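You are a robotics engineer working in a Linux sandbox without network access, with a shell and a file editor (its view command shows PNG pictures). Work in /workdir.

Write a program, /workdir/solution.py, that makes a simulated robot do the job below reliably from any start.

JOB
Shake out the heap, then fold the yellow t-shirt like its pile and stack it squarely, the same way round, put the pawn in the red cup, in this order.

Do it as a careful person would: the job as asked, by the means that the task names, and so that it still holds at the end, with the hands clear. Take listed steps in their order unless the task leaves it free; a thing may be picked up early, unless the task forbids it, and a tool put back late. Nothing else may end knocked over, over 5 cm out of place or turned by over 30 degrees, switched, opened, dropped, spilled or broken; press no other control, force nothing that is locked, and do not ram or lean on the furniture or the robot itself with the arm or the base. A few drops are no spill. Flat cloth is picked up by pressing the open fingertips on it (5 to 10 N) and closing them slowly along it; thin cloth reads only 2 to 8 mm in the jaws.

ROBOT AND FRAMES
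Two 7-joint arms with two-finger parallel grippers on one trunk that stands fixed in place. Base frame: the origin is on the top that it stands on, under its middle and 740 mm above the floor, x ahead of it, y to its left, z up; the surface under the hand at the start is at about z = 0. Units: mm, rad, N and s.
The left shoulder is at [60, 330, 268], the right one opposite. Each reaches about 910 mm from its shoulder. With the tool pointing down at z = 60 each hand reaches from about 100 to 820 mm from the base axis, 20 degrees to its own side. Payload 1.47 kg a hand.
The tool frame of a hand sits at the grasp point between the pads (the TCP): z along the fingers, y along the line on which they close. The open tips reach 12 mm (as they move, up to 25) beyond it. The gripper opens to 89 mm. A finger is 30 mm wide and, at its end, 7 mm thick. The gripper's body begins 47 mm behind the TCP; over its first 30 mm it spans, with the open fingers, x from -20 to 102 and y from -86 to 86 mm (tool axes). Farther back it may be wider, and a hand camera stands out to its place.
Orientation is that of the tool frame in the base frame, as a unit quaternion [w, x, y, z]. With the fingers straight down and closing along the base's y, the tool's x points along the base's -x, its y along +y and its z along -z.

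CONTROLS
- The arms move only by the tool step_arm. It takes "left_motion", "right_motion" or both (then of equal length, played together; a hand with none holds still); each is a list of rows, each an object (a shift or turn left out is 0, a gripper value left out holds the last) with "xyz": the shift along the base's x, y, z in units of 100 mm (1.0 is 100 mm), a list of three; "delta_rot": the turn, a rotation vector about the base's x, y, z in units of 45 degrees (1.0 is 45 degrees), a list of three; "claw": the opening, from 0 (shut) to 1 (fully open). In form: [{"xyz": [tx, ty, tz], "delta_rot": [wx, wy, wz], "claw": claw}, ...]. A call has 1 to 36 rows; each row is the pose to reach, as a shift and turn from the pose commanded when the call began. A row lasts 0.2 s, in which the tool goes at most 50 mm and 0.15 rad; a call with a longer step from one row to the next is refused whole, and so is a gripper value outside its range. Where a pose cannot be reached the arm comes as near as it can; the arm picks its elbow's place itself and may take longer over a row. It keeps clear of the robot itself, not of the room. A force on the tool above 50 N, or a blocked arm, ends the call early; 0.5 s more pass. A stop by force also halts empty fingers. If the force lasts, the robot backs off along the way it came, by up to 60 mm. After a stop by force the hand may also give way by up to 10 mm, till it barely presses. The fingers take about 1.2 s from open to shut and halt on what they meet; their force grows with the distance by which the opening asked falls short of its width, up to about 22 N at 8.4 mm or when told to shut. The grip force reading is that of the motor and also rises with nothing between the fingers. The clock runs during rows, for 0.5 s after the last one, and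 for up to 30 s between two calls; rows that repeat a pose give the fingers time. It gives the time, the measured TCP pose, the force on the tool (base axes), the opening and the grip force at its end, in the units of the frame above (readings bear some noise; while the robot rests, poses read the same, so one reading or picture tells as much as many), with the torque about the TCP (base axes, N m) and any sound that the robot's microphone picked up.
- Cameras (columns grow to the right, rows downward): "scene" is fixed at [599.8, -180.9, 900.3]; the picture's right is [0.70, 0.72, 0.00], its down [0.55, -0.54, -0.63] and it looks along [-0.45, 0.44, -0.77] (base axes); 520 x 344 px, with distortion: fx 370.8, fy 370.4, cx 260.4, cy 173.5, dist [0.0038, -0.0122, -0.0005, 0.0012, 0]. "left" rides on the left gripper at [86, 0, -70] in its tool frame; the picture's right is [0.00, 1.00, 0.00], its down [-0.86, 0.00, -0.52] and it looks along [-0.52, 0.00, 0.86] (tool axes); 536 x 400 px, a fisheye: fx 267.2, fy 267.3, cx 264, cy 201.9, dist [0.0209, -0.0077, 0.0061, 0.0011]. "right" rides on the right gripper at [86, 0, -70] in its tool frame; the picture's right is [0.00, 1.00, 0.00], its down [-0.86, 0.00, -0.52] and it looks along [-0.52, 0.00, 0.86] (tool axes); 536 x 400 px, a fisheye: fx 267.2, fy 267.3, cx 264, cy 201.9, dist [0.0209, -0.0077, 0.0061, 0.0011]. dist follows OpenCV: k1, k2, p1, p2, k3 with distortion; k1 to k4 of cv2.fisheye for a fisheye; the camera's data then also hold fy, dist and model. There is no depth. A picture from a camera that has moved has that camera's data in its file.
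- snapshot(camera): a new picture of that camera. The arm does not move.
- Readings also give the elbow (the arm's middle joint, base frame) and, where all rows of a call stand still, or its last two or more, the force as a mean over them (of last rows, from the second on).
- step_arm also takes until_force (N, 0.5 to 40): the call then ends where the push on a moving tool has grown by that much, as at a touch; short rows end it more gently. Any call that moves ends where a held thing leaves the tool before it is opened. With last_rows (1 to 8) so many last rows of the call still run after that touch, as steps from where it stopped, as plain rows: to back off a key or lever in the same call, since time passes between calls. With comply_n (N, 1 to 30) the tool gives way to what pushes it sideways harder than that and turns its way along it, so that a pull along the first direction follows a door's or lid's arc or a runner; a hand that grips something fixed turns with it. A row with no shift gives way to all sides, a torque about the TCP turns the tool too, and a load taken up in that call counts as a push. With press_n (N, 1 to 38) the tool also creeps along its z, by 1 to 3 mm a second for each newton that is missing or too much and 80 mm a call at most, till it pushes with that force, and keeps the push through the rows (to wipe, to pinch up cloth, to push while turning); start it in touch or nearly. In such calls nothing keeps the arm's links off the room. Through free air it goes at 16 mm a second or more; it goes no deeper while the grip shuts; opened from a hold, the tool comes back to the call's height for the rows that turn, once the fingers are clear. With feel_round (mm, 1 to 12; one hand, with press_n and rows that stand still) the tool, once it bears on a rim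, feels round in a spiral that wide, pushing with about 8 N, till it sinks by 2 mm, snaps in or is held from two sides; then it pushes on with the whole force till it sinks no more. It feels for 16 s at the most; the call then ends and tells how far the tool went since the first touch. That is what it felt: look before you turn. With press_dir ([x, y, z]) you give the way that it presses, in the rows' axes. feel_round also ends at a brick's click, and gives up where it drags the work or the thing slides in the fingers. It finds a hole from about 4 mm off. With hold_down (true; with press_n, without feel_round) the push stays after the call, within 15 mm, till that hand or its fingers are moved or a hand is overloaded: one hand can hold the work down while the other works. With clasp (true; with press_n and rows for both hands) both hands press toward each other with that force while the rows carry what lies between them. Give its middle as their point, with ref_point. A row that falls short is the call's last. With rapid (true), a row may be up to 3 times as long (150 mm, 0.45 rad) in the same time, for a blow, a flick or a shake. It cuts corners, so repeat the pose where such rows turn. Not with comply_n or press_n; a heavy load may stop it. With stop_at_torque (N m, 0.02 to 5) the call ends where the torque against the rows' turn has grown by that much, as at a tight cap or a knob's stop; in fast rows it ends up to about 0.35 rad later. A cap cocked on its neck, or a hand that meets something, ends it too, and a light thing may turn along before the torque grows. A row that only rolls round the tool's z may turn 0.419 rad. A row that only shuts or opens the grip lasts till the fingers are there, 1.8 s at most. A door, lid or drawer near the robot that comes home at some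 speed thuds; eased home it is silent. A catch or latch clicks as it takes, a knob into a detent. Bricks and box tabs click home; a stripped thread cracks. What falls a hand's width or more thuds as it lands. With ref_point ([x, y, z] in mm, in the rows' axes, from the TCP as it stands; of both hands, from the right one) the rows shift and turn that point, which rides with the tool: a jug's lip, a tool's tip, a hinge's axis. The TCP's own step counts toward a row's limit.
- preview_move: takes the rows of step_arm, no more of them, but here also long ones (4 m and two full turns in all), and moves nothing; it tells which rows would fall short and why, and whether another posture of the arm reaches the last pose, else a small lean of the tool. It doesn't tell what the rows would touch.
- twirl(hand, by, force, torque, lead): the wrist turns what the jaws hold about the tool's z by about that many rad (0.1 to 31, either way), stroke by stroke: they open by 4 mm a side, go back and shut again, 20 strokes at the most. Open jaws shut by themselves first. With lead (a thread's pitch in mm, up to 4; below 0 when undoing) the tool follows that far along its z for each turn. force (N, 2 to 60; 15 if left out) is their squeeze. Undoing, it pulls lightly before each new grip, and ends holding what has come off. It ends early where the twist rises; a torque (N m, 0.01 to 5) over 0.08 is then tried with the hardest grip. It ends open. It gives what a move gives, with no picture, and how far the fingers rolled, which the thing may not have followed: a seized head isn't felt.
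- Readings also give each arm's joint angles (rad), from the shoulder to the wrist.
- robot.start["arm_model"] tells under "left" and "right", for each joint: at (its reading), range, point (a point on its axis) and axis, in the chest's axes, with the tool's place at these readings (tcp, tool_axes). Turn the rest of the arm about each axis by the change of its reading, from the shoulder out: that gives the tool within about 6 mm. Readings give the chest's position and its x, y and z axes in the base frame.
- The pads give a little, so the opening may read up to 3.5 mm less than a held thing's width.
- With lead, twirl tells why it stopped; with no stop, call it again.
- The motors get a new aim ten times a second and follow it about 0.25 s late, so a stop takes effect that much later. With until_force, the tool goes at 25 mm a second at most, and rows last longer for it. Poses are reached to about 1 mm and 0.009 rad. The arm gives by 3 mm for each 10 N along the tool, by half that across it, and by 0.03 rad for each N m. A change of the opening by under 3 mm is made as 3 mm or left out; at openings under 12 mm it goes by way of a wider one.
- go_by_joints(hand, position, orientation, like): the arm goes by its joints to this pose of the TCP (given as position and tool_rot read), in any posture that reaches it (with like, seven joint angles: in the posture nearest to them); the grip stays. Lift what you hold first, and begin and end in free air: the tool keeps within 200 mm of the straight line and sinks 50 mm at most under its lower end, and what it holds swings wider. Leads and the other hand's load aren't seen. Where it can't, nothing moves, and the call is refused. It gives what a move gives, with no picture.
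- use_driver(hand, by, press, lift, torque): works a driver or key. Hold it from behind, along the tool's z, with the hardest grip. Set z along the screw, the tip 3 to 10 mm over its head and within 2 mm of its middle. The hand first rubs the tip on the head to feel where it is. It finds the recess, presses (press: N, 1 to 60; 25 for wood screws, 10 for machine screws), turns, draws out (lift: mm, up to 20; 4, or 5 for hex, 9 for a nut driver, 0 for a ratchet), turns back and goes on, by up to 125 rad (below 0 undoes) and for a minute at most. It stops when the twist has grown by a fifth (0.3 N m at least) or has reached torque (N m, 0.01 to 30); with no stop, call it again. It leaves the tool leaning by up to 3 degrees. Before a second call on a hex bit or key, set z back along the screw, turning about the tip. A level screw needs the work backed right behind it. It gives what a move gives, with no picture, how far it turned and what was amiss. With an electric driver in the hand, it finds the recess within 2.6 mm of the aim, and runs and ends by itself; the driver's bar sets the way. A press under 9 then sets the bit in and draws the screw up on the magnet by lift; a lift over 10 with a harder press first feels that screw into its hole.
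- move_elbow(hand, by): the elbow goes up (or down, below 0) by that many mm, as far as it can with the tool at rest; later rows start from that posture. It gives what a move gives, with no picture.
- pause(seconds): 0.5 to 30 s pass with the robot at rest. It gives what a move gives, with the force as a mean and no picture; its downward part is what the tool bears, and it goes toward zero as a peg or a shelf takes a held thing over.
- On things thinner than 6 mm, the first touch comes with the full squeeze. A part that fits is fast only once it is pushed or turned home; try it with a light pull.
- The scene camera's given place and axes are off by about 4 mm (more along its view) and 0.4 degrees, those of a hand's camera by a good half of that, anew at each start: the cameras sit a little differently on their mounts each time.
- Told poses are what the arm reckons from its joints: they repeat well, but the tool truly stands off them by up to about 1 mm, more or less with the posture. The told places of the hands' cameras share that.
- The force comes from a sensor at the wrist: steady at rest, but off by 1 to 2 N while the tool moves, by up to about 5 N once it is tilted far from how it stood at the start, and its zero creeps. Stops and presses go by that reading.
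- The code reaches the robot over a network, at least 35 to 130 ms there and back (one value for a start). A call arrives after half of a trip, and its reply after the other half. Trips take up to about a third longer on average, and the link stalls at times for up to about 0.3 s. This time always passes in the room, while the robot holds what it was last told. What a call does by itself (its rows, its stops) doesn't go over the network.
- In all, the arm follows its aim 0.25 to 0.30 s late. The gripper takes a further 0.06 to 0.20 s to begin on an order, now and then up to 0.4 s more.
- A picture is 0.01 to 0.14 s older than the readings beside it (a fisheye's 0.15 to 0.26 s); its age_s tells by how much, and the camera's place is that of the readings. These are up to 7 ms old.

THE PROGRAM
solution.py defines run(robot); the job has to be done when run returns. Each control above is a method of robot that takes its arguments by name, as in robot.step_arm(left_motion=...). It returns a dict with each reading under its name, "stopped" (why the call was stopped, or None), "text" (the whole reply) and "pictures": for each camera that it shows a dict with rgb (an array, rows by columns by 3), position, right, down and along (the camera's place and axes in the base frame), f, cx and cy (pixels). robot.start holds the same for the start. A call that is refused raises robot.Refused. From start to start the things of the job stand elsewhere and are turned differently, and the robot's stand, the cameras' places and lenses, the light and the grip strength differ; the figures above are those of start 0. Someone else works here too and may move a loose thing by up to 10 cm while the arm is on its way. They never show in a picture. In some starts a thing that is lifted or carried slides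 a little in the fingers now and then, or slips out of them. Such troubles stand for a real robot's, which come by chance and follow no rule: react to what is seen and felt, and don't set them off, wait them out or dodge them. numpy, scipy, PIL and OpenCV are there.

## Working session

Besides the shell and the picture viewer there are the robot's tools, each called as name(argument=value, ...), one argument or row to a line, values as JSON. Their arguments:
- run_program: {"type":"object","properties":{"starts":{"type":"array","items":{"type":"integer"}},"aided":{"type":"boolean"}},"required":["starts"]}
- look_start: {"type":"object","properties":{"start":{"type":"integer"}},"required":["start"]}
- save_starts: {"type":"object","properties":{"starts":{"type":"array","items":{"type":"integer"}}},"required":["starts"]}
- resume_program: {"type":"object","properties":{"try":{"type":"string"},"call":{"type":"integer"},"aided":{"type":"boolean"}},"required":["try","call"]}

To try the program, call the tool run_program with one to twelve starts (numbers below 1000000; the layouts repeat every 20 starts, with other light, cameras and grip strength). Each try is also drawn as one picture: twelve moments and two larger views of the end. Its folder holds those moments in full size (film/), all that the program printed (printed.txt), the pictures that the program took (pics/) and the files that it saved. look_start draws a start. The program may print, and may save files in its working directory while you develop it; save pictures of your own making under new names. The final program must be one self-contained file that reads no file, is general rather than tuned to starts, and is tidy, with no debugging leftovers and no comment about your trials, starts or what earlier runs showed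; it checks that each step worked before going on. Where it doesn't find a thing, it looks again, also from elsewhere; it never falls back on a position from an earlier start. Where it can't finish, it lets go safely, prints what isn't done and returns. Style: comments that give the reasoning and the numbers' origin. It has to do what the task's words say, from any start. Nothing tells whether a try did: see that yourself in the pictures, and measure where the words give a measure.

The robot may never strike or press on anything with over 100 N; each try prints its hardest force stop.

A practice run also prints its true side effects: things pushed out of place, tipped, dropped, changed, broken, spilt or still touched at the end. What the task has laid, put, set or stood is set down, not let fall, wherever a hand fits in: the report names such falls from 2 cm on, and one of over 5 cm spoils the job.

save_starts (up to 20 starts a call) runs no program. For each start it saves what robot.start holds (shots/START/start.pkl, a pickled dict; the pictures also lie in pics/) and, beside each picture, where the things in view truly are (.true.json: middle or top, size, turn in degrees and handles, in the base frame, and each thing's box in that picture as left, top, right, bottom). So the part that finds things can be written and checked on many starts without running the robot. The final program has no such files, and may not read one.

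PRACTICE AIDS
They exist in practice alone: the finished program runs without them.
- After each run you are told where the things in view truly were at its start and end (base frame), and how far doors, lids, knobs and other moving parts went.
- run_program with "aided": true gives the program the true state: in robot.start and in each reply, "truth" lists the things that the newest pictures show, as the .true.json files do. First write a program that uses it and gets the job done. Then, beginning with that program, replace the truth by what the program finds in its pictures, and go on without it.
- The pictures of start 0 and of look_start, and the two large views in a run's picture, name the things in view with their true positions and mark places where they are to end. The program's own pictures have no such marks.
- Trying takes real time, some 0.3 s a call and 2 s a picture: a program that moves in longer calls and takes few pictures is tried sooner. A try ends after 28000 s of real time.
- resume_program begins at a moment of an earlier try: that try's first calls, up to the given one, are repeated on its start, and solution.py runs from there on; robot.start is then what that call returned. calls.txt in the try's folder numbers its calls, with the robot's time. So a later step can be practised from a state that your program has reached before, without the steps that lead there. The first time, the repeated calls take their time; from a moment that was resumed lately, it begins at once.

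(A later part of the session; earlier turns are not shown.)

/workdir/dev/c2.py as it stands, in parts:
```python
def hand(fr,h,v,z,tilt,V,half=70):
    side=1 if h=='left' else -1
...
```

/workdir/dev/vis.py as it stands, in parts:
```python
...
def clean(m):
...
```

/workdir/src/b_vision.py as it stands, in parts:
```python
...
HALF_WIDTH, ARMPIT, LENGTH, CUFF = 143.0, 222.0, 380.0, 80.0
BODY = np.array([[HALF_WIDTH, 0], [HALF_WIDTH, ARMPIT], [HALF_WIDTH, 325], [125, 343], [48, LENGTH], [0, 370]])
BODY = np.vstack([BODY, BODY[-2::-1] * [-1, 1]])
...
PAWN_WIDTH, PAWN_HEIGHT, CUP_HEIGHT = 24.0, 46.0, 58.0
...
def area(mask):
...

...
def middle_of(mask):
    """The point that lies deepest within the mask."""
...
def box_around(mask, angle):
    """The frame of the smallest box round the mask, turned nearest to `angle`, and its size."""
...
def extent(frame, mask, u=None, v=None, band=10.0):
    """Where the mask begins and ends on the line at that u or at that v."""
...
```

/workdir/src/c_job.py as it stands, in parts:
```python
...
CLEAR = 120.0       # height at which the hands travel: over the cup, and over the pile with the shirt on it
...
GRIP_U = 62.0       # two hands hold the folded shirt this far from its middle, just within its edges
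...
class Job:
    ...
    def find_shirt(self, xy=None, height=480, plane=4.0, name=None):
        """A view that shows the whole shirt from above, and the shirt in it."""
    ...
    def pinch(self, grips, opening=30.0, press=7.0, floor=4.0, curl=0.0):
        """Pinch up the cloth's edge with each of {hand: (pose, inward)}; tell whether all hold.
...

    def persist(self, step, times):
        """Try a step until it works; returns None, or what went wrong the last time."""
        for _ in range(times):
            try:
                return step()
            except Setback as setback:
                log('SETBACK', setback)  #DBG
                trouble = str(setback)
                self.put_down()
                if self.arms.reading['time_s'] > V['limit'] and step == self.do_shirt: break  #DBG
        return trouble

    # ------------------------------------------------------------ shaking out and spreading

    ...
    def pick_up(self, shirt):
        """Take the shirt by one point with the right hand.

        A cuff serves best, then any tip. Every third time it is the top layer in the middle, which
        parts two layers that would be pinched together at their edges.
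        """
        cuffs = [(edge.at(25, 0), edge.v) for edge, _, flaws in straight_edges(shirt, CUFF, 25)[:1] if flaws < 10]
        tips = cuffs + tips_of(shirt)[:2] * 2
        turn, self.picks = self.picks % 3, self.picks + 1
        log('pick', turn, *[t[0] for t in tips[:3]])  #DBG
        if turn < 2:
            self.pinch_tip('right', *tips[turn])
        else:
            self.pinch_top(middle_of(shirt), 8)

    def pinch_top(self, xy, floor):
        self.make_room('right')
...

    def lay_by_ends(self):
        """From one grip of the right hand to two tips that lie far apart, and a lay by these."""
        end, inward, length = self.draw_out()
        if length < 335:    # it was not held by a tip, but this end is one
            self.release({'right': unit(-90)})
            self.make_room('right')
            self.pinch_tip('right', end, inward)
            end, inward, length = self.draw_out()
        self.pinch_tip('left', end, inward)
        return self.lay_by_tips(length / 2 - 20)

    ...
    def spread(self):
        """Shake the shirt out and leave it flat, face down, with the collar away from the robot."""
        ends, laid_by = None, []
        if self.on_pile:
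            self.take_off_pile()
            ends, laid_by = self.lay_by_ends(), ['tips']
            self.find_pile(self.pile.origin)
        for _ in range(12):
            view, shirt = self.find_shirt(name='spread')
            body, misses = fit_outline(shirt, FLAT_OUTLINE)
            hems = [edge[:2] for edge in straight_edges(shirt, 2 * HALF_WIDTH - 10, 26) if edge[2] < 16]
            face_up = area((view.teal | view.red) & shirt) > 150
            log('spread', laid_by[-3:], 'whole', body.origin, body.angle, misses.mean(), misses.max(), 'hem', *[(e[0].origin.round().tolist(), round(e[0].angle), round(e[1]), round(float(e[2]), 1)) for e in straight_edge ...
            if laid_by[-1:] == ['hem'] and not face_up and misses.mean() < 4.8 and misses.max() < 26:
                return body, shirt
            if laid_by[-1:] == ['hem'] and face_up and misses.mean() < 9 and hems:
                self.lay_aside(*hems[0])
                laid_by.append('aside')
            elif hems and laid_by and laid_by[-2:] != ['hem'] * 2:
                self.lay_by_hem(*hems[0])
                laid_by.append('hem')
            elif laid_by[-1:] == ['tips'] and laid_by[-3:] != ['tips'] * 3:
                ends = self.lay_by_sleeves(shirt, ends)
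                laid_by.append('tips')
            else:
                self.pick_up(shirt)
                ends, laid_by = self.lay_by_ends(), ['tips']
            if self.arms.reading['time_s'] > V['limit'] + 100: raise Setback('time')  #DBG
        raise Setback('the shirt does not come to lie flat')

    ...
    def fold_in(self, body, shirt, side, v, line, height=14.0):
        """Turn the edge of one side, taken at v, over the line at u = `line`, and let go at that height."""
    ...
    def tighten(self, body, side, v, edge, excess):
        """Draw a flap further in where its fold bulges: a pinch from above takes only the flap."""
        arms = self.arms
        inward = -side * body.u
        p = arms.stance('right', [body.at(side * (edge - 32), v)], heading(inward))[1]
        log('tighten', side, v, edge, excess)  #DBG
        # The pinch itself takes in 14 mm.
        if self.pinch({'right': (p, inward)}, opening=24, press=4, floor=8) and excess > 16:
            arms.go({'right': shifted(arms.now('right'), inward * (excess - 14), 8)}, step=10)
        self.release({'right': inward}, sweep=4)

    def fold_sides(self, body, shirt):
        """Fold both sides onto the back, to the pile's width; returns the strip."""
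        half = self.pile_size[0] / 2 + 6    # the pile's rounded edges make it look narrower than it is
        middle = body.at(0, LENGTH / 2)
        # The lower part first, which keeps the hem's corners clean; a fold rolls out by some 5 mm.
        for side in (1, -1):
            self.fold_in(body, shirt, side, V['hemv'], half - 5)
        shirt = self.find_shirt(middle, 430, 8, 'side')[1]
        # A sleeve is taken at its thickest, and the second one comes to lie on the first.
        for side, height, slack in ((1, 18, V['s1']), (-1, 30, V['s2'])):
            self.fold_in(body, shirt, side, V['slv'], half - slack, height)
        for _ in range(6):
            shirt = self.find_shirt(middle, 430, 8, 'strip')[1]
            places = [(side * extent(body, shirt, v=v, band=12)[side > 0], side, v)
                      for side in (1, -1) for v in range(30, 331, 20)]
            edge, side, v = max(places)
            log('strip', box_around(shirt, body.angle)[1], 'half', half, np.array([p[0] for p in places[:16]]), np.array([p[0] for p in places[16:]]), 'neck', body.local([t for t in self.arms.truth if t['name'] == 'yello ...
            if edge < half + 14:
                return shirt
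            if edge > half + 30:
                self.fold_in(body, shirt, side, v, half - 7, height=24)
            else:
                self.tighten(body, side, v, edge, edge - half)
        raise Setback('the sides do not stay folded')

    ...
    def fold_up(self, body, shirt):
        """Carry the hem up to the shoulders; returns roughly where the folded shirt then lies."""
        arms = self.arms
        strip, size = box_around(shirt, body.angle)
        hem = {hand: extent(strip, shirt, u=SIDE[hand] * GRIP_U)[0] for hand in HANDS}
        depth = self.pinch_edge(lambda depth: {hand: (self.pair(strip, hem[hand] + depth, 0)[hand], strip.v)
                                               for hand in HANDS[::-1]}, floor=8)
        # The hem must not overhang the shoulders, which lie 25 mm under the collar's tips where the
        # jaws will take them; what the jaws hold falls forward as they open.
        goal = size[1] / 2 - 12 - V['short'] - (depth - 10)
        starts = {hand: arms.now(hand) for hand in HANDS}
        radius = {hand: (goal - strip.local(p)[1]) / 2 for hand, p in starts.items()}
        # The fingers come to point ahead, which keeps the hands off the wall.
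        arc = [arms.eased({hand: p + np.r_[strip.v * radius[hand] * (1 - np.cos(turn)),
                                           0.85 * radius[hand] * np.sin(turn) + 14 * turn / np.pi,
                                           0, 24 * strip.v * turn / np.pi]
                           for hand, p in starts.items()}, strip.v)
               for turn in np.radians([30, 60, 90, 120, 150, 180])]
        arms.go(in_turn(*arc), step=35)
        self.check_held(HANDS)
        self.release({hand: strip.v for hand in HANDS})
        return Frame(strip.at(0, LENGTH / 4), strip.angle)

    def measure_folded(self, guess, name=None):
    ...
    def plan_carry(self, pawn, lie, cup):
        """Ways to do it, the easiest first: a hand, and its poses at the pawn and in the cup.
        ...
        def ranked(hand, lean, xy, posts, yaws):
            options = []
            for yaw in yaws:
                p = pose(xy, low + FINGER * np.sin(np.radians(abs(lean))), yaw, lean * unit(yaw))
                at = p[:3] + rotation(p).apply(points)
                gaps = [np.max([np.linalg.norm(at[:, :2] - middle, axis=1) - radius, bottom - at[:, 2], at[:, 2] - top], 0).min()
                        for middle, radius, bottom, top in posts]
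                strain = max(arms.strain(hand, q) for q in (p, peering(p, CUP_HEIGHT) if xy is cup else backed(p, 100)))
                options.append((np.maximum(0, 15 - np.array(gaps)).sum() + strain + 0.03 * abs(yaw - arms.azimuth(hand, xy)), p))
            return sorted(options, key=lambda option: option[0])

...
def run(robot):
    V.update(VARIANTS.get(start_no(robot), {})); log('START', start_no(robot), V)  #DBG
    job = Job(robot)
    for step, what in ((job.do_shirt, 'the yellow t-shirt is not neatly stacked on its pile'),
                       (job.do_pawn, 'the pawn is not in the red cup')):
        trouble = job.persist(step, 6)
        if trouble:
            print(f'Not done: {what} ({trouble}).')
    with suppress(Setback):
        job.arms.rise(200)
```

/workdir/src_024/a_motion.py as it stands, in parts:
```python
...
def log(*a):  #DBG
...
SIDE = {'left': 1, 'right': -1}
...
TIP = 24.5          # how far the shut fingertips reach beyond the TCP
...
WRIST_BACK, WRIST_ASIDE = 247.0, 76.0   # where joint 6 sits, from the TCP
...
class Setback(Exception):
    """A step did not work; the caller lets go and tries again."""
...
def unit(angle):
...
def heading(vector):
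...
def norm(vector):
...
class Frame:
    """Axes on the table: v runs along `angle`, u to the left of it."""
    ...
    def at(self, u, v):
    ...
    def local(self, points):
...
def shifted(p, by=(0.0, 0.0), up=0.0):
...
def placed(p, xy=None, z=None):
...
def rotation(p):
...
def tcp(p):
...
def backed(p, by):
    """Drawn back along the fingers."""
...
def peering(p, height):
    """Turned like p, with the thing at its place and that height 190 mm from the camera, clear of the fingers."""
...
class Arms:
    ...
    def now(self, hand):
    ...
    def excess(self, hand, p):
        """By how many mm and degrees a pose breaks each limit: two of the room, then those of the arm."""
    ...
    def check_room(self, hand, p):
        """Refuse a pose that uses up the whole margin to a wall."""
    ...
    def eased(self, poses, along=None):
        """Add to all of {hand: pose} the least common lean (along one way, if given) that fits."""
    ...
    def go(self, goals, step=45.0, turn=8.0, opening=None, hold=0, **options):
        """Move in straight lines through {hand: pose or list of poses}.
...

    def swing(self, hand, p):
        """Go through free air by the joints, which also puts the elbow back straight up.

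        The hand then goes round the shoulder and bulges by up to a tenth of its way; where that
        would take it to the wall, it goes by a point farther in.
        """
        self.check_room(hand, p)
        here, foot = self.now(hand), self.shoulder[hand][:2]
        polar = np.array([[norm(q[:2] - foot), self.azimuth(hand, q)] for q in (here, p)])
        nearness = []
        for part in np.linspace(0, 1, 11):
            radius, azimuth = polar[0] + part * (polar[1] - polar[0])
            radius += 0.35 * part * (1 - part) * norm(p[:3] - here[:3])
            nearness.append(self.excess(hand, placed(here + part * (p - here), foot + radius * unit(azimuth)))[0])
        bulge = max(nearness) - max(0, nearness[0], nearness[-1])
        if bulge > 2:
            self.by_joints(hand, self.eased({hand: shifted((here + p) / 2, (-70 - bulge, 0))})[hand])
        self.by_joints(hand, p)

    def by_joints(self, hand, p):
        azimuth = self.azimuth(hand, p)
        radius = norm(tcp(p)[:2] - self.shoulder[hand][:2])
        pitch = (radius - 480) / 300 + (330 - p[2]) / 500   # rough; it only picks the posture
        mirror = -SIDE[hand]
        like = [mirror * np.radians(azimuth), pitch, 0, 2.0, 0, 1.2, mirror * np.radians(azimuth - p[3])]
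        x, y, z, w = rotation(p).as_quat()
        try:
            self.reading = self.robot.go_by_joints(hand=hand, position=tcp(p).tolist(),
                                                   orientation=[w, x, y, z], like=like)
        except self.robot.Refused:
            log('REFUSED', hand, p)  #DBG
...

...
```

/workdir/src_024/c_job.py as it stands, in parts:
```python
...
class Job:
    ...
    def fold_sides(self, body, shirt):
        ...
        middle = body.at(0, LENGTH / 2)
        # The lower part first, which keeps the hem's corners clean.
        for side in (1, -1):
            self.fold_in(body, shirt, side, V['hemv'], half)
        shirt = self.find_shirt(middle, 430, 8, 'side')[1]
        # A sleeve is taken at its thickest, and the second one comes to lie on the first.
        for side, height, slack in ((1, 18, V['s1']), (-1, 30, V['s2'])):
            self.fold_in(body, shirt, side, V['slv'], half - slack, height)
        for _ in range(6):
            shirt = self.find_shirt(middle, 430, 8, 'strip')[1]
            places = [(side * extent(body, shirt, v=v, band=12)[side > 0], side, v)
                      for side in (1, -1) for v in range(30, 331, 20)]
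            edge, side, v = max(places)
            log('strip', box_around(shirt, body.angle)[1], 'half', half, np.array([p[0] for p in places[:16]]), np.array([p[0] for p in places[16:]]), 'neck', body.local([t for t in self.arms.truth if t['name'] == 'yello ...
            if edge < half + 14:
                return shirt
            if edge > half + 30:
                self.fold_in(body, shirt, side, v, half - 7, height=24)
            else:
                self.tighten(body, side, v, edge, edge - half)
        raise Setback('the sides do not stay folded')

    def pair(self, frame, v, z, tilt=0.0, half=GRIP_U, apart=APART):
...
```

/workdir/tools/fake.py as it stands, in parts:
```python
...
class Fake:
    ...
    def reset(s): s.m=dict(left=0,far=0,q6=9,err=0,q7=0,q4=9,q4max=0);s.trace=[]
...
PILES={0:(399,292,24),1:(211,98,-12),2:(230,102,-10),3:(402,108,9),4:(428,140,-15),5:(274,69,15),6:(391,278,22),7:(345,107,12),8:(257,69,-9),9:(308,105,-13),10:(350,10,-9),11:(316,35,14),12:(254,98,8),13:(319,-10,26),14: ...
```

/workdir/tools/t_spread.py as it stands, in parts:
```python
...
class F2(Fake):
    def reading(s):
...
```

View /workdir/view/r30.png

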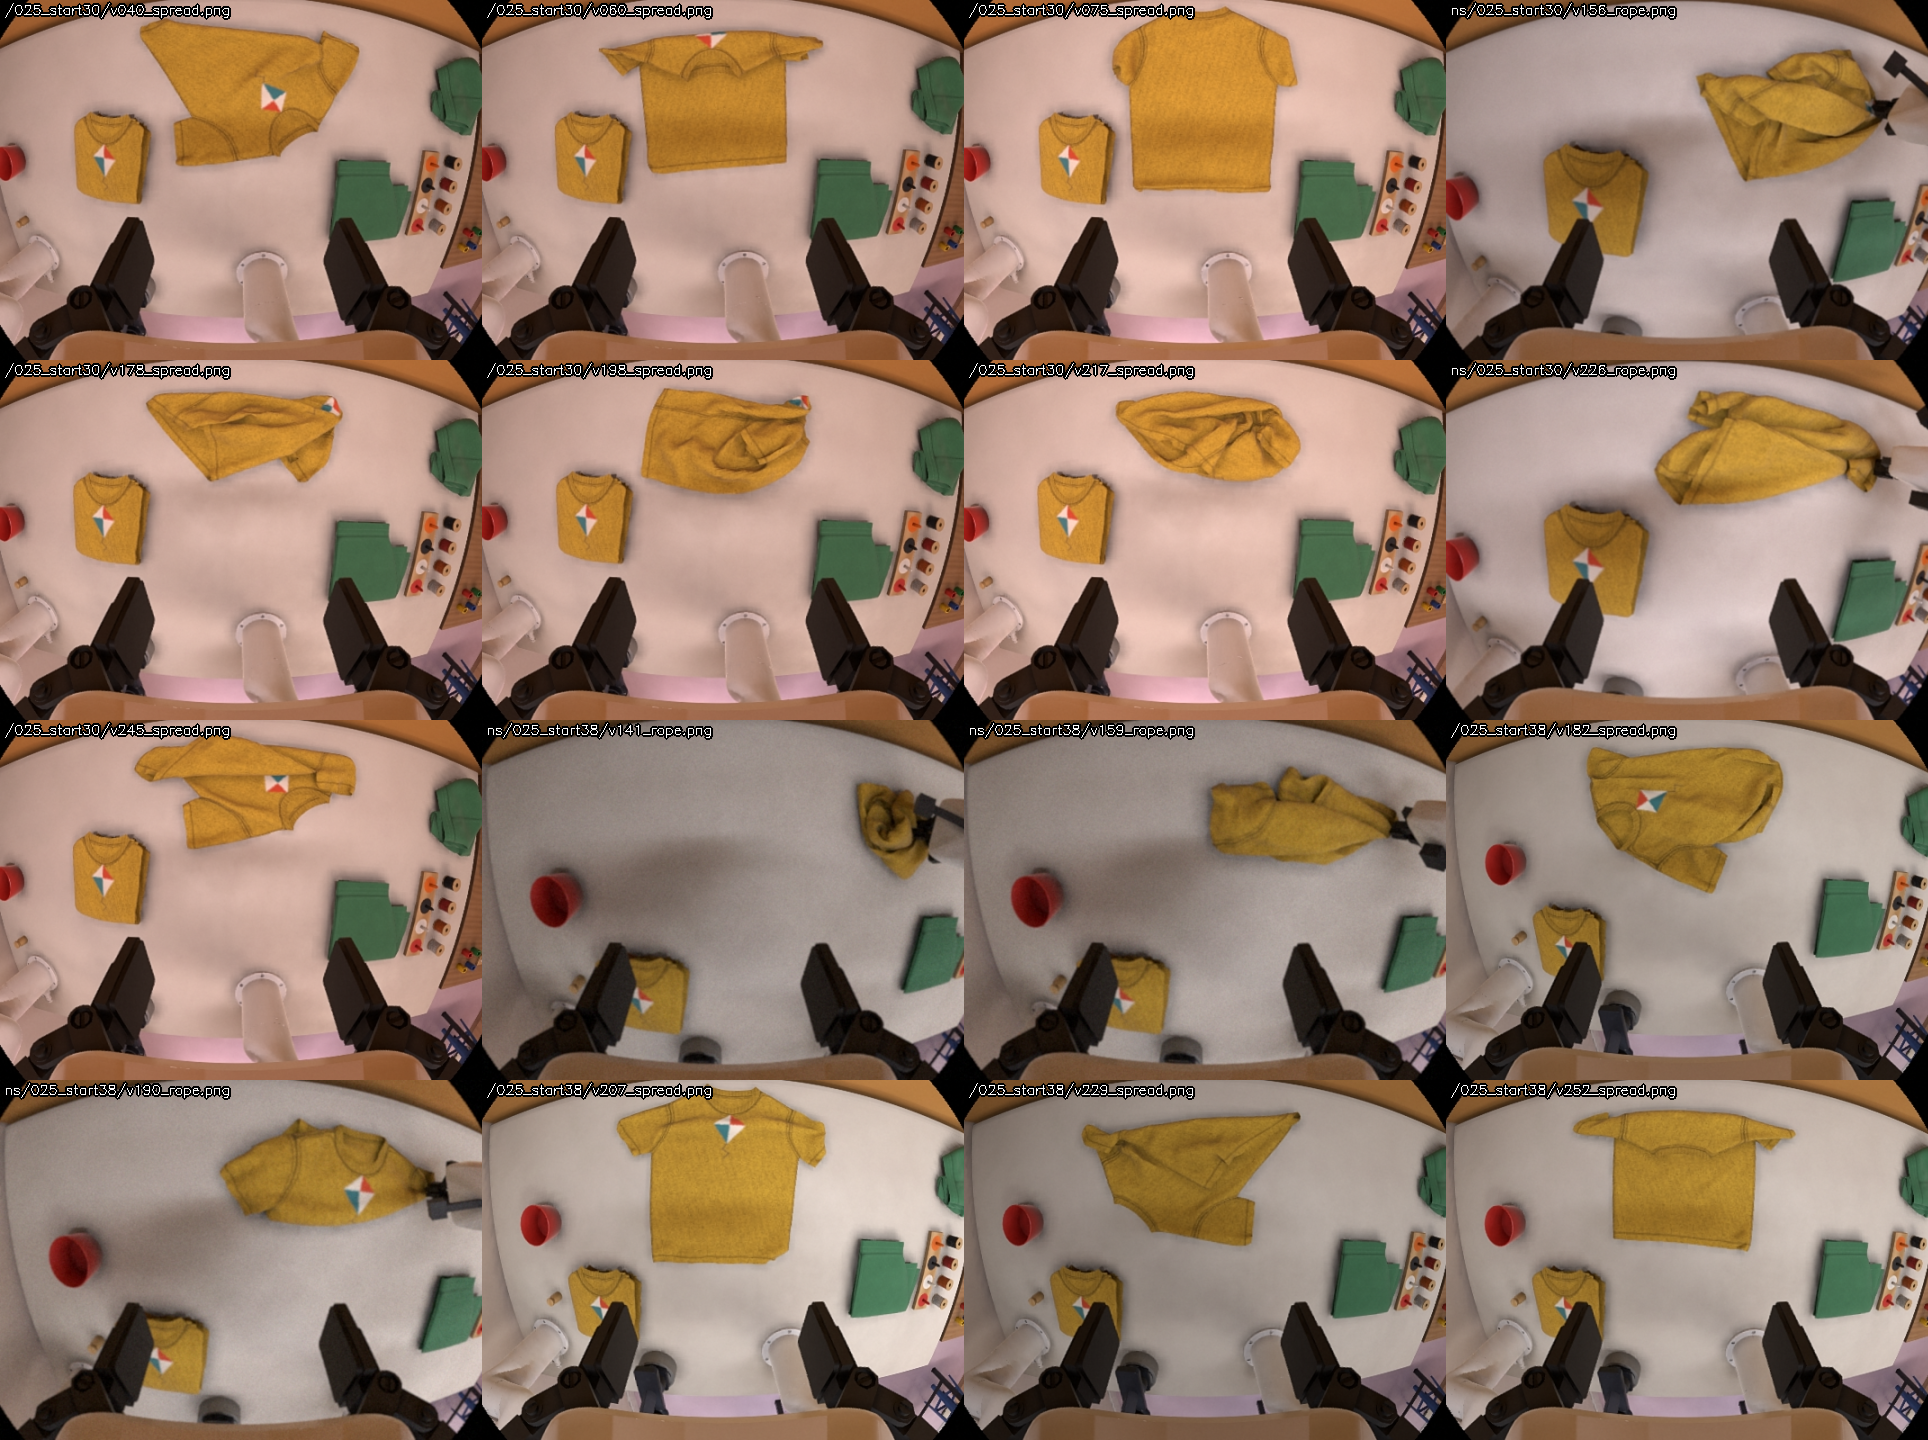

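```bash
cd /workdir; python3 - <<'E'
def rep(a,b):
    global s
    assert s.count(a)==1,(a,s.count(a)); s=s.replace(a,b)
s=open('src/a_motion.py').read()
a=s.index("    def swing(self, hand, p):"); b=s.index("        x, y, z, w = rotation(p).as_quat()")
s=s[:a]+'''    def nearness(self, hand, start, end):
        """How far the hand gets into the far wall's margin when it goes by the joints.

        It then goes round the shoulder, and bulges by up to a tenth of its way.
        """
        foot = self.shoulder[hand][:2]
        polar = np.array([[norm(p[:2] - foot), self.azimuth(hand, p)] for p in (start, end)])
        amounts = []
        for part in np.linspace(0, 1, 11):
            radius, azimuth = polar[0] + part * (polar[1] - polar[0])
            radius += 0.35 * part * (1 - part) * norm(end[:3] - start[:3])
            amounts.append(self.excess(hand, placed(start + part * (end - start), foot + radius * unit(azimuth)))[0])
        return max(amounts)

    def swing(self, hand, p):
        """Go through free air by the joints, and by a point farther in if the wall is in the way."""
        self.check_room(hand, p)
        here = self.now(hand)
        allowed = 2 + max(0, self.excess(hand, here)[0], self.excess(hand, p)[0])
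        if self.nearness(hand, here, p) > allowed:
            for inward in range(10, 171, 20):
                via = shifted((here + p) / 2, (-inward, 0))
                if max(self.nearness(hand, here, via), self.nearness(hand, via, p)) <= allowed:
                    break
            self.by_joints(hand, self.eased({hand: via})[hand])
        self.by_joints(hand, p)

    def by_joints(self, hand, p):
        """Go in the posture that has the elbow straight up, for which rough angles will do."""
        azimuth = self.azimuth(hand, backed(p, WRIST_BACK + TIP))
        radius = norm(tcp(p)[:2] - self.shoulder[hand][:2])
        pitch = (radius - 480) / 300 + (330 - p[2]) / 500
        swivel, roll, twist = -SIDE[hand] * np.radians([azimuth, 1.2 * p[4:] @ unit(azimuth + 90), azimuth - p[3]])
        like = [swivel, pitch, 0, 2.0, roll, 1.2, twist]
'''+s[b:]
open('src/a_motion.py','w').write(s)

s=open('src/c_job.py').read()
# recovery
rep('''        """Take the shirt by one point with the right hand.
''','''        """Take the shirt by one point with the right hand; tell whether that was a tip.
''')
rep("""            self.pinch_top(middle_of(shirt), 8)
""","""            self.pinch_top(middle_of(shirt), 8)
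        return turn < 2
""")
rep("""    def lay_by_ends(self):""","""    def lay_by_ends(self, by_tip):""")
rep("""        if length < 335:    # it was not held by a tip, but this end is one
""","""        if length < 335 or not by_tip:      # the grip is not at a true tip, but this end is one
""")
rep("""            ends, laid_by = self.lay_by_ends(), ['tips']
            self.find_pile""","""            ends, laid_by = self.lay_by_ends(False), ['tips']
            self.find_pile""")
rep("""                self.pick_up(shirt)
                ends, laid_by = self.lay_by_ends(), ['tips']
""","""                ends, laid_by = self.lay_by_ends(self.pick_up(shirt)), ['tips']
""")
rep("""            elif laid_by[-1:] == ['tips'] and laid_by[-3:] != ['tips'] * 3:
""","""            elif laid_by[-1:] == ['tips'] and laid_by[-3:] != ['tips'] * 3 and area(shirt) > 0.55 * FLAT_AREA:
""")
# strip
rep("""        # The pinch itself takes in 14 mm.
        if self.pinch({'right': (p, inward)}, opening=24, press=4, floor=8) and excess > 16:
            arms.go({'right': shifted(arms.now('right'), inward * (excess - 14), 8)}, step=10)
""","""        # The pinch itself takes the fold in by 10 mm; beyond that, it follows the flap at half the pace.
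        if self.pinch({'right': (p, inward)}, opening=24, press=4, floor=8) and excess > 12:
            arms.go({'right': shifted(arms.now('right'), 2 * (excess - 10) * inward, 8)}, step=10)
""")
a=s.index("        # The lower part first, which keeps"); b=s.index("        raise Setback('the sides do not stay folded')")
s=s[:a]+'''        # The lower part first, which keeps the hem's corners clean.
        for side in (1, -1):
            self.fold_in(body, shirt, side, V['hemv'], half - V['hs'])
        shirt = self.find_shirt(middle, 430, 8, 'side')[1]
        # A sleeve is taken at its thickest, and the second one comes to lie on the first.
        for side, height, slack in ((1, 18, V['s1']), (-1, 30, V['s2'])):
            self.fold_in(body, shirt, side, V['slv'], half - slack, height)
        # Between the two grips the folds bulge by about 10 mm; a small bulge is given two tries.
        for allowed in (V['tight'], V['tight'] + 3, 14, 14, 14):
            shirt = self.find_shirt(middle, 430, 8, 'strip')[1]
            widest = {side: max((side * extent(body, shirt, v=v, band=12)[side > 0], v) for v in range(30, 331, 20))
                      for side in (1, -1)}
            log('strip', box_around(shirt, body.angle)[1], 'half', half, *[np.array([side * extent(body, shirt, v=v, band=12)[side > 0] for v in range(30, 331, 20)]) for side in (1, -1)], 'neck', body.local([t for t in self.arms.truth if t['name'] == 'yellow t-shirt'][0]['neck']) if self.arms.truth else '')  #DBG
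            if max(widest.values())[0] < half + allowed:
                return shirt
            for side, (edge, v) in widest.items():
                if edge > half + 30:
                    self.fold_in(body, shirt, side, v, half - 7, height=24)
                elif edge >= half + allowed:
                    self.tighten(body, side, v, edge, edge - half)
'''+s[b:]
rep("""        strip, size = box_around(shirt, body.angle)
        hem = {hand""","""        # The line from the middle of the hem to that of the shoulders, so that the one comes onto the other.
        low, high = (body.at(np.mean(extent(body, shirt, v=v, band=25)), v) for v in (45, 300))
        strip = Frame(low, heading(high - low))
        collar = extent(strip, shirt, u=0, band=GRIP_U)[1]
        hem = {hand""")
rep("""        goal = size[1] / 2 - 12 - V['short'] - (depth - 10)
""","""        goal = collar - 11 - V['short'] - (depth - 10)
""")
rep("""        return Frame(strip.at(0, LENGTH / 4), strip.angle)
""","""        return Frame(strip.at(0, collar - LENGTH / 4), strip.angle)
""")
# pawn
rep("""                strain = max(arms.strain(hand, q) for q in (p, peering(p, CUP_HEIGHT) if xy is cup else backed(p, 100)))
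""","""                way = [peering(p, CUP_HEIGHT), placed(p, z=CLEAR)] if xy is cup else [backed(p, 100)]
                strain = 2 * max(arms.strain(hand, q) for q in [p] + way)
""")
rep('''    def persist(self, step, times):
        """Try a step until it works; returns None, or what went wrong the last time."""
        for _ in range(times):
''','''    def persist(self, step, times, seconds):
        """Try a step until it works; returns None, or what went wrong the last time."""
        end = self.arms.reading['time_s'] + seconds
        for _ in range(times):
''')
rep("""                if self.arms.reading['time_s'] > V['limit'] and step == self.do_shirt: break  #DBG
""","""                if self.arms.reading['time_s'] > V['limit'] and step == self.do_shirt: break  #DBG
            if self.arms.reading['time_s'] > end:
                break
""")
rep("""    for step, what in ((job.do_shirt, 'the yellow t-shirt is not neatly stacked on its pile'),
                       (job.do_pawn, 'the pawn is not in the red cup')):
        trouble = job.persist(step, 6)
""","""    # One go at the shirt takes about 270 s, one at the pawn about 35 s.
    for step, seconds, what in ((job.do_shirt, 2200, 'the yellow t-shirt is not neatly stacked on its pile'),
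                                (job.do_pawn, 300, 'the pawn is not in the red cup')):
        trouble = job.persist(step, 10, seconds)
""")
open('src/c_job.py','w').write(s)
s=open('src/b_vision.py').read()
rep("""BODY = np.array([[HALF_WIDTH, 0]""","""FLAT_AREA = 110000.0
BODY = np.array([[HALF_WIDTH, 0]""")
open('src/b_vision.py','w').write(s)
E
cat > src/v3.py <<'E'
V=dict(limit=400,redo=0,hemv=55,hs=2,slv=275,s1=5,s2=1,short=22,tight=5)
VARIANTS={}
E
cat tools/t_pawn.py | head -50; cat tools/t_spread.py | head -50
```

```text
import sys;sys.path.insert(0,'/workdir/tools')
from env import *
import numpy as np
g=src('a_motion','b_vision')
for f in sys.argv[1:]:
    p=load(f); J=json.load(open(f[:-4]+'.json'))
    tr={t['name']:np.round(t['centre']).astype(int).tolist() for t in J['all'] or [] if t['name'] in('pawn','red cup')}
    P=g['pawns_in'](g['View'](p,23)); v=g['View'](p,58); C=g['cups_in'](v)
    v2=g['View'](p,46)
    print(f[5:],[(x.round().tolist(),l) for x,l in P],[(c.round().tolist(),g['holds_pawn'](v2,c)) for c in C],tr)
import sys;sys.path.insert(0,'/workdir/tools')
from fake import *;from env import src
g=src('a_motion','b_vision','v3','c_job');g['Arms'].note=lambda *a:None
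pose,Frame,unit=g['pose'],g['Frame'],g['unit']
class F2(Fake):
    def reading(s):
        r=Fake.reading(s)
        for h in s.o: r[h+'_opening']=max(3,s.o[h])
        return r
def trial(wall,lane,free=455):
    f=F2();j=g['Job'](f);a=j.arms;a.reading=f.reading();a.wall=wall;a.free_y=free;j.lane=lane;a.picture=lambda *a:None;g['View']=lambda *a:None
    def step(name,fn):
        f.reset();r=''
        try: fn()
        except g['Setback'] as e: r=str(e)
        m=f.m
        if r or m['left']>488 or m['far']-wall>-8 or m['err']>3 or m['q7']>2.9 or '-v' in sys.argv:
            print(wall,lane,name,f"left {m['left']:.0f} far {m['far']-wall:.0f} q6 {m['q6']:.2f} err {m['err']:.0f} q7 {m['q7']:.2f} q4 {m['q4']:.2f}-{m['q4max']:.2f}",r)
    for h in f.q: a.by_joints(h,g['PARK'][h])
    A=lambda *v:np.array(v,float)
    for inw in (-90,-50,-130):
        step('tipR',lambda:j.pinch_tip('right',A(wall-155,lane-240),unit(90)))
        step('ropeview',lambda:a.swing('left',a.vantage('left',(wall-185,lane+120),380)))
        step(f'tipL{inw}',lambda:j.pinch_tip('left',A(wall-100,lane+165),unit(inw)))
        step(f'tips{inw}',lambda:j.lay_by_tips(190))
        step('look',lambda:j.look((wall-220,lane),480))
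    for dy,inw in ((120,-45),(150,-20),(0,0),(60,-70)):
        j.park('right');step(f'apexL{dy}',lambda:j.pinch_tip('left',A(wall-360,lane+dy),unit(inw)))
        step('slvR',lambda:j.pinch_tip('right',A(wall-70,lane-220),unit(120)))
        step(f'sleeves{dy}',lambda:j.lay_by_tips(190))
        step('look',lambda:j.look((wall-220,lane),480))
    for dx,dy,an in ((-350,0,0),(-400,0,0),(-300,40,-27),(-300,-60,30),(-200,-150,65),(-200,150,-65),(-100,0,180)):
        step(f'hem{dx,dy,an}',lambda:j.lay_by_hem(Frame((wall+dx,lane+dy),an),278))
        step('look',lambda:j.look((wall-220,lane),480))
    step('aside',lambda:j.lay_aside(Frame((wall-400,lane),0),278));step('look',lambda:j.look((wall-220,lane),480))
    step('after aside',lambda:j.lay_by_hem(Frame((wall-250,lane+130),-100),278));step('look',lambda:j.look((wall-220,lane),480))
    body=Frame((wall-405,lane),0);strip=g['hull_region'](g['box_corners'](Frame(body.at(0,190),0),(90,192)))
    step('fold_up',lambda:j.fold_up(body,strip));step('look',lambda:j.look((wall-125,lane),370))
    step('spin',lambda:j.spin(Frame((wall-125,lane),0)))
for w,l,fr in ((678,-160,455),(678,-205,455),(678,-295,455),(728,-175,455),(728,-50,600)): trial(w,l,fr)
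```

```bash
cd /workdir; cat > tools/t_carry.py <<'E'
import sys;sys.path.insert(0,'/workdir/tools')
from fake import *;from env import src
g=src('a_motion','b_vision','v3','c_job');g['Arms'].note=lambda *a:None
pose,Frame,unit,placed,backed,peering=[g[k] for k in 'pose Frame unit placed backed peering'.split()]
T={0:((217,608),(342,625)),1:((277,366),(367,284)),2:((201,314),(409,218)),3:((210,421),(336,450)),4:((201,392),(322,367)),5:((157,268),(321,273)),6:((183,604),(457,555)),7:((175,244),(272,350)),8:((161,214),(281,384)),9:((186,430),(319,421)),10:((170,366),(354,343)),11:((194,232),(344,313)),12:((220,234),(367,291)),13:((186,369),(410,235)),14:((154,262),(336,358)),15:((294,263),(340,356)),16:((173,604),(342,578)),17:((184,282),(357,314)),18:((196,256),(388,244)),19:((171,217),(288,240))}
for s,(pw,cup) in T.items():
    f=Fake();j=g['Job'](f);a=j.arms;a.reading=f.reading();a.wall=728 if s in(0,3,4,6,9,16) else 678;a.free_y=684 if s in(0,6,16) else 455
    j.pile=Frame(PILES[s][:2],PILES[s][2]);j.pile_size=np.array([166,189.])
    for h in f.q: a.by_joints(h,g['PARK'][h])
    plans=j.plan_carry(np.array(pw,float),None,np.array(cup,float));hand,take,put=plans[0]
    f.reset();a.swing(hand,g['READY'][hand]);r=''
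    try: a.go({hand:[backed(take,100),take,backed(take,100),peering(put,58),placed(put,z=110),put,placed(put,z=120)]})
    except g['Setback'] as e: r=str(e)
    m=f.m;print(s,hand,take.round().astype(int),put.round().astype(int),f"left {m['left']:.0f} err {m['err']:.0f} q4 {m['q4']:.2f}-{m['q4max']:.2f} q6 {m['q6']:.2f}",r,''.join(p[0][0] for p in plans[:30]))
E
(python3 tools/t_spread.py > /tmp/ts.txt 2>&1 &) ; python3 tools/t_carry.py; sleep 60; cat /tmp/ts.txt
```

```text
0 left [217 608  13  45   0   0] [342 625  13  30   0   0] left 469 err 0 q4 1.85-2.79 q6 0.43  llllllllllllllllllllllllllllll
1 right [277 366  15  60   3   5] [367 284  15  60   3   5] left 0 err 0 q4 0.93-2.07 q6 0.84  rrrrrrrrlrrrrrlrllrrrrlrrlrrrr
2 right [201 314  15 135  -4   4] [409 218  15  60   3   5] left 0 err 0 q4 1.37-2.07 q6 0.74  rrrrlrrrrrrrrrlrrrrrrrrrrrrrrr
3 left [210 421  19 -15 -23   6] [336 450  19 -30 -21  12] left 456 err 0 q4 1.85-2.94 q6 0.86  lllrrlllllrrlllrrlllrlrrrlllll
4 right [201 392  16 135  -8   8] [322 367  16  75   3  12] left 0 err 0 q4 0.88-2.07 q6 0.84  rrrrrrrrrrrlrrrllrlrrrrrrrrlrl
5 right [157 268  16 105  -3  12] [321 273  16  60   6  10] left 0 err 0 q4 1.60-2.07 q6 0.49  rrrrrrrrrrrrrrrrrrrrrrrrrrrrrr
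6 left [183 604  13  45   0   0] [457 555  13  30   0   0] left 477 err 0 q4 1.85-2.85 q6 0.43  llllllllllllllllllllllllllllll
7 right [175 244  15 105  -2   6] [272 350  15  75   2   6] left 0 err 0 q4 1.01-2.07 q6 0.62  rrrrrrrrrrrrrrrrrrrrrrrrrrrrrr
8 right [161 214  16  90   0  12] [281 384  16  45   8   8] left 0 err 0 q4 0.86-2.16 q6 0.37  rrrrrrrrrrrrrrrrrrrrrrrrrrrrrr
9 right [186 430  20 135 -21  21] [319 421  20  75   8  29] left 0 err 0 q4 0.92-2.07 q6 0.33  rrlrlrllrrrrrllllllrlrrrlllllr
10 right [170 366  16 150 -10   6] [354 343  16  60   6  10] left 0 err 0 q4 1.06-2.07 q6 0.79  rrrlrrrrrrrrrrrrrrrrrrrrrllrrr
11 right [194 232  15  75   2   6] [344 313  15  60   3   5] left 0 err 0 q4 1.10-2.07 q6 0.59  rrrrrrrrrrrrrrrrrrrrrrrrrrrrrr
12 right [220 234  13  90   0   0] [367 291  13  60   0   0] left 0 err 0 q4 0.90-2.07 q6 0.78  rrrrrrrrrrrrrrrrrrrrrrrrrrrrrl
13 right [186 369  15 150  -5   3] [410 235  15  60   3   5] left 0 err 0 q4 0.85-2.07 q6 0.78  rrlrrrrrrrrrrrrrrrrrrlrrrrrrrr
14 right [154 262  20 -15 -29   8] [336 358  20 -45 -21  21] left 0 err 0 q4 0.83-2.07 q6 0.94  rrrrrrrrrrrrrrrrrrrrrrrrrrrllr
15 right [294 263  16  90   0  12] [340 356  16  75   3  12] left 0 err 0 q4 1.01-2.07 q6 0.55  rrlrlrrrrlrlrrlrlrllrrlrlrrlrr
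16 left [173 604  13  45   0   0] [342 578  13  45   0   0] left 464 err 0 q4 1.85-2.86 q6 0.44  llllllllllllllllllllllllllllll
17 right [184 282  15 120  -3   5] [357 314  15  60   3   5] left 0 err 0 q4 1.04-2.07 q6 0.73  rrrrrrrrrrrrrrrrrrrrrlrrrrrrrr
18 right [196 256  13 105   0   0] [388 244  13  60   0   0] left 0 err 0 q4 1.20-2.07 q6 0.82  rrrrrrrrrrrrrrrrrrrrrrrlrrrrrl
19 right [171 217  13  90   0   0] [288 240  13  75   0   0] left 0 err 0 q4 1.51-2.07 q6 0.72  rrrrrrrrrrrrrrrrrrrrrrrrrrrrrr
728 -50 tips-90 left 508 far -12 q6 0.62 err 0 q7 0.50 q4 1.60-2.48 
728 -50 tipL-50 left 464 far -6 q6 0.82 err 0 q7 1.08 q4 1.51-1.98 
728 -50 tips-50 left 505 far -6 q6 0.62 err 0 q7 1.08 q4 1.48-2.48 
728 -50 tips-130 left 508 far -12 q6 0.62 err 0 q7 0.90 q4 1.60-2.48 
728 -50 sleeves120 left 554 far -25 q6 0.61 err 0 q7 2.75 q4 1.60-2.47 
728 -50 sleeves150 left 549 far -25 q6 0.59 err 0 q7 2.75 q4 1.60-2.48 
728 -50 sleeves0 left 560 far -25 q6 0.70 err 0 q7 2.75 q4 1.60-2.47 
728 -50 sleeves60 left 561 far -12 q6 0.65 err 0 q7 2.75 q4 1.60-2.47 
728 -50 hem(-350, 0, 0) left 497 far -12 q6 0.28 err 0 q7 2.01 q4 1.23-2.92 
728 -50 look left 520 far -110 q6 0.56 err 0 q7 1.73 q4 1.77-2.86 
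728 -50 hem(-400, 0, 0) left 501 far -12 q6 0.28 err 0 q7 2.08 q4 1.23-2.92 
728 -50 look left 526 far -110 q6 0.55 err 0 q7 1.77 q4 1.77-2.86 
728 -50 hem(-300, 40, -27) left 489 far -12 q6 0.28 err 0 q7 1.98 q4 1.23-2.92 
728 -50 look left 508 far -110 q6 0.58 err 0 q7 1.39 q4 1.77-2.87 
728 -50 hem(-300, -60, 30) left 500 far -12 q6 0.28 err 0 q7 1.78 q4 1.23-2.91 
728 -50 look left 526 far -110 q6 0.56 err 0 q7 1.66 q4 1.77-2.86 
728 -50 hem(-200, -150, 65) left 495 far -12 q6 0.28 err 0 q7 1.78 q4 1.23-2.91 
728 -50 look left 517 far -110 q6 0.57 err 0 q7 1.65 q4 1.77-2.85 
728 -50 hem(-200, 150, -65) left 491 far -12 q6 0.28 err 0 q7 2.39 q4 1.23-2.92 
728 -50 look left 511 far -110 q6 0.57 err 0 q7 1.39 q4 1.77-2.87 
728 -50 look left 506 far -110 q6 0.58 err 0 q7 1.65 q4 1.77-2.85 
728 -50 aside left 514 far -8 q6 0.17 err 0 q7 2.08 q4 0.99-2.81 
728 -50 look left 512 far -17 q6 0.60 err 0 q7 0.74 q4 1.26-2.73 
728 -50 after aside left 499 far -10 q6 0.28 err 0 q7 2.90 q4 1.02-2.93 
728 -50 look left 523 far -110 q6 0.56 err 0 q7 1.31 q4 1.77-2.87 
728 -50 fold_up left 493 far -23 q6 0.10 err 0 q7 1.97 q4 1.75-2.79 
```

```bash
cd /workdir; python3 tools/mk.py src/a_motion.py src/b_vision.py src/v3.py src/c_job.py; python3 -c "import ast;ast.parse(open('solution.py').read())"
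```

```text
(no output)
```

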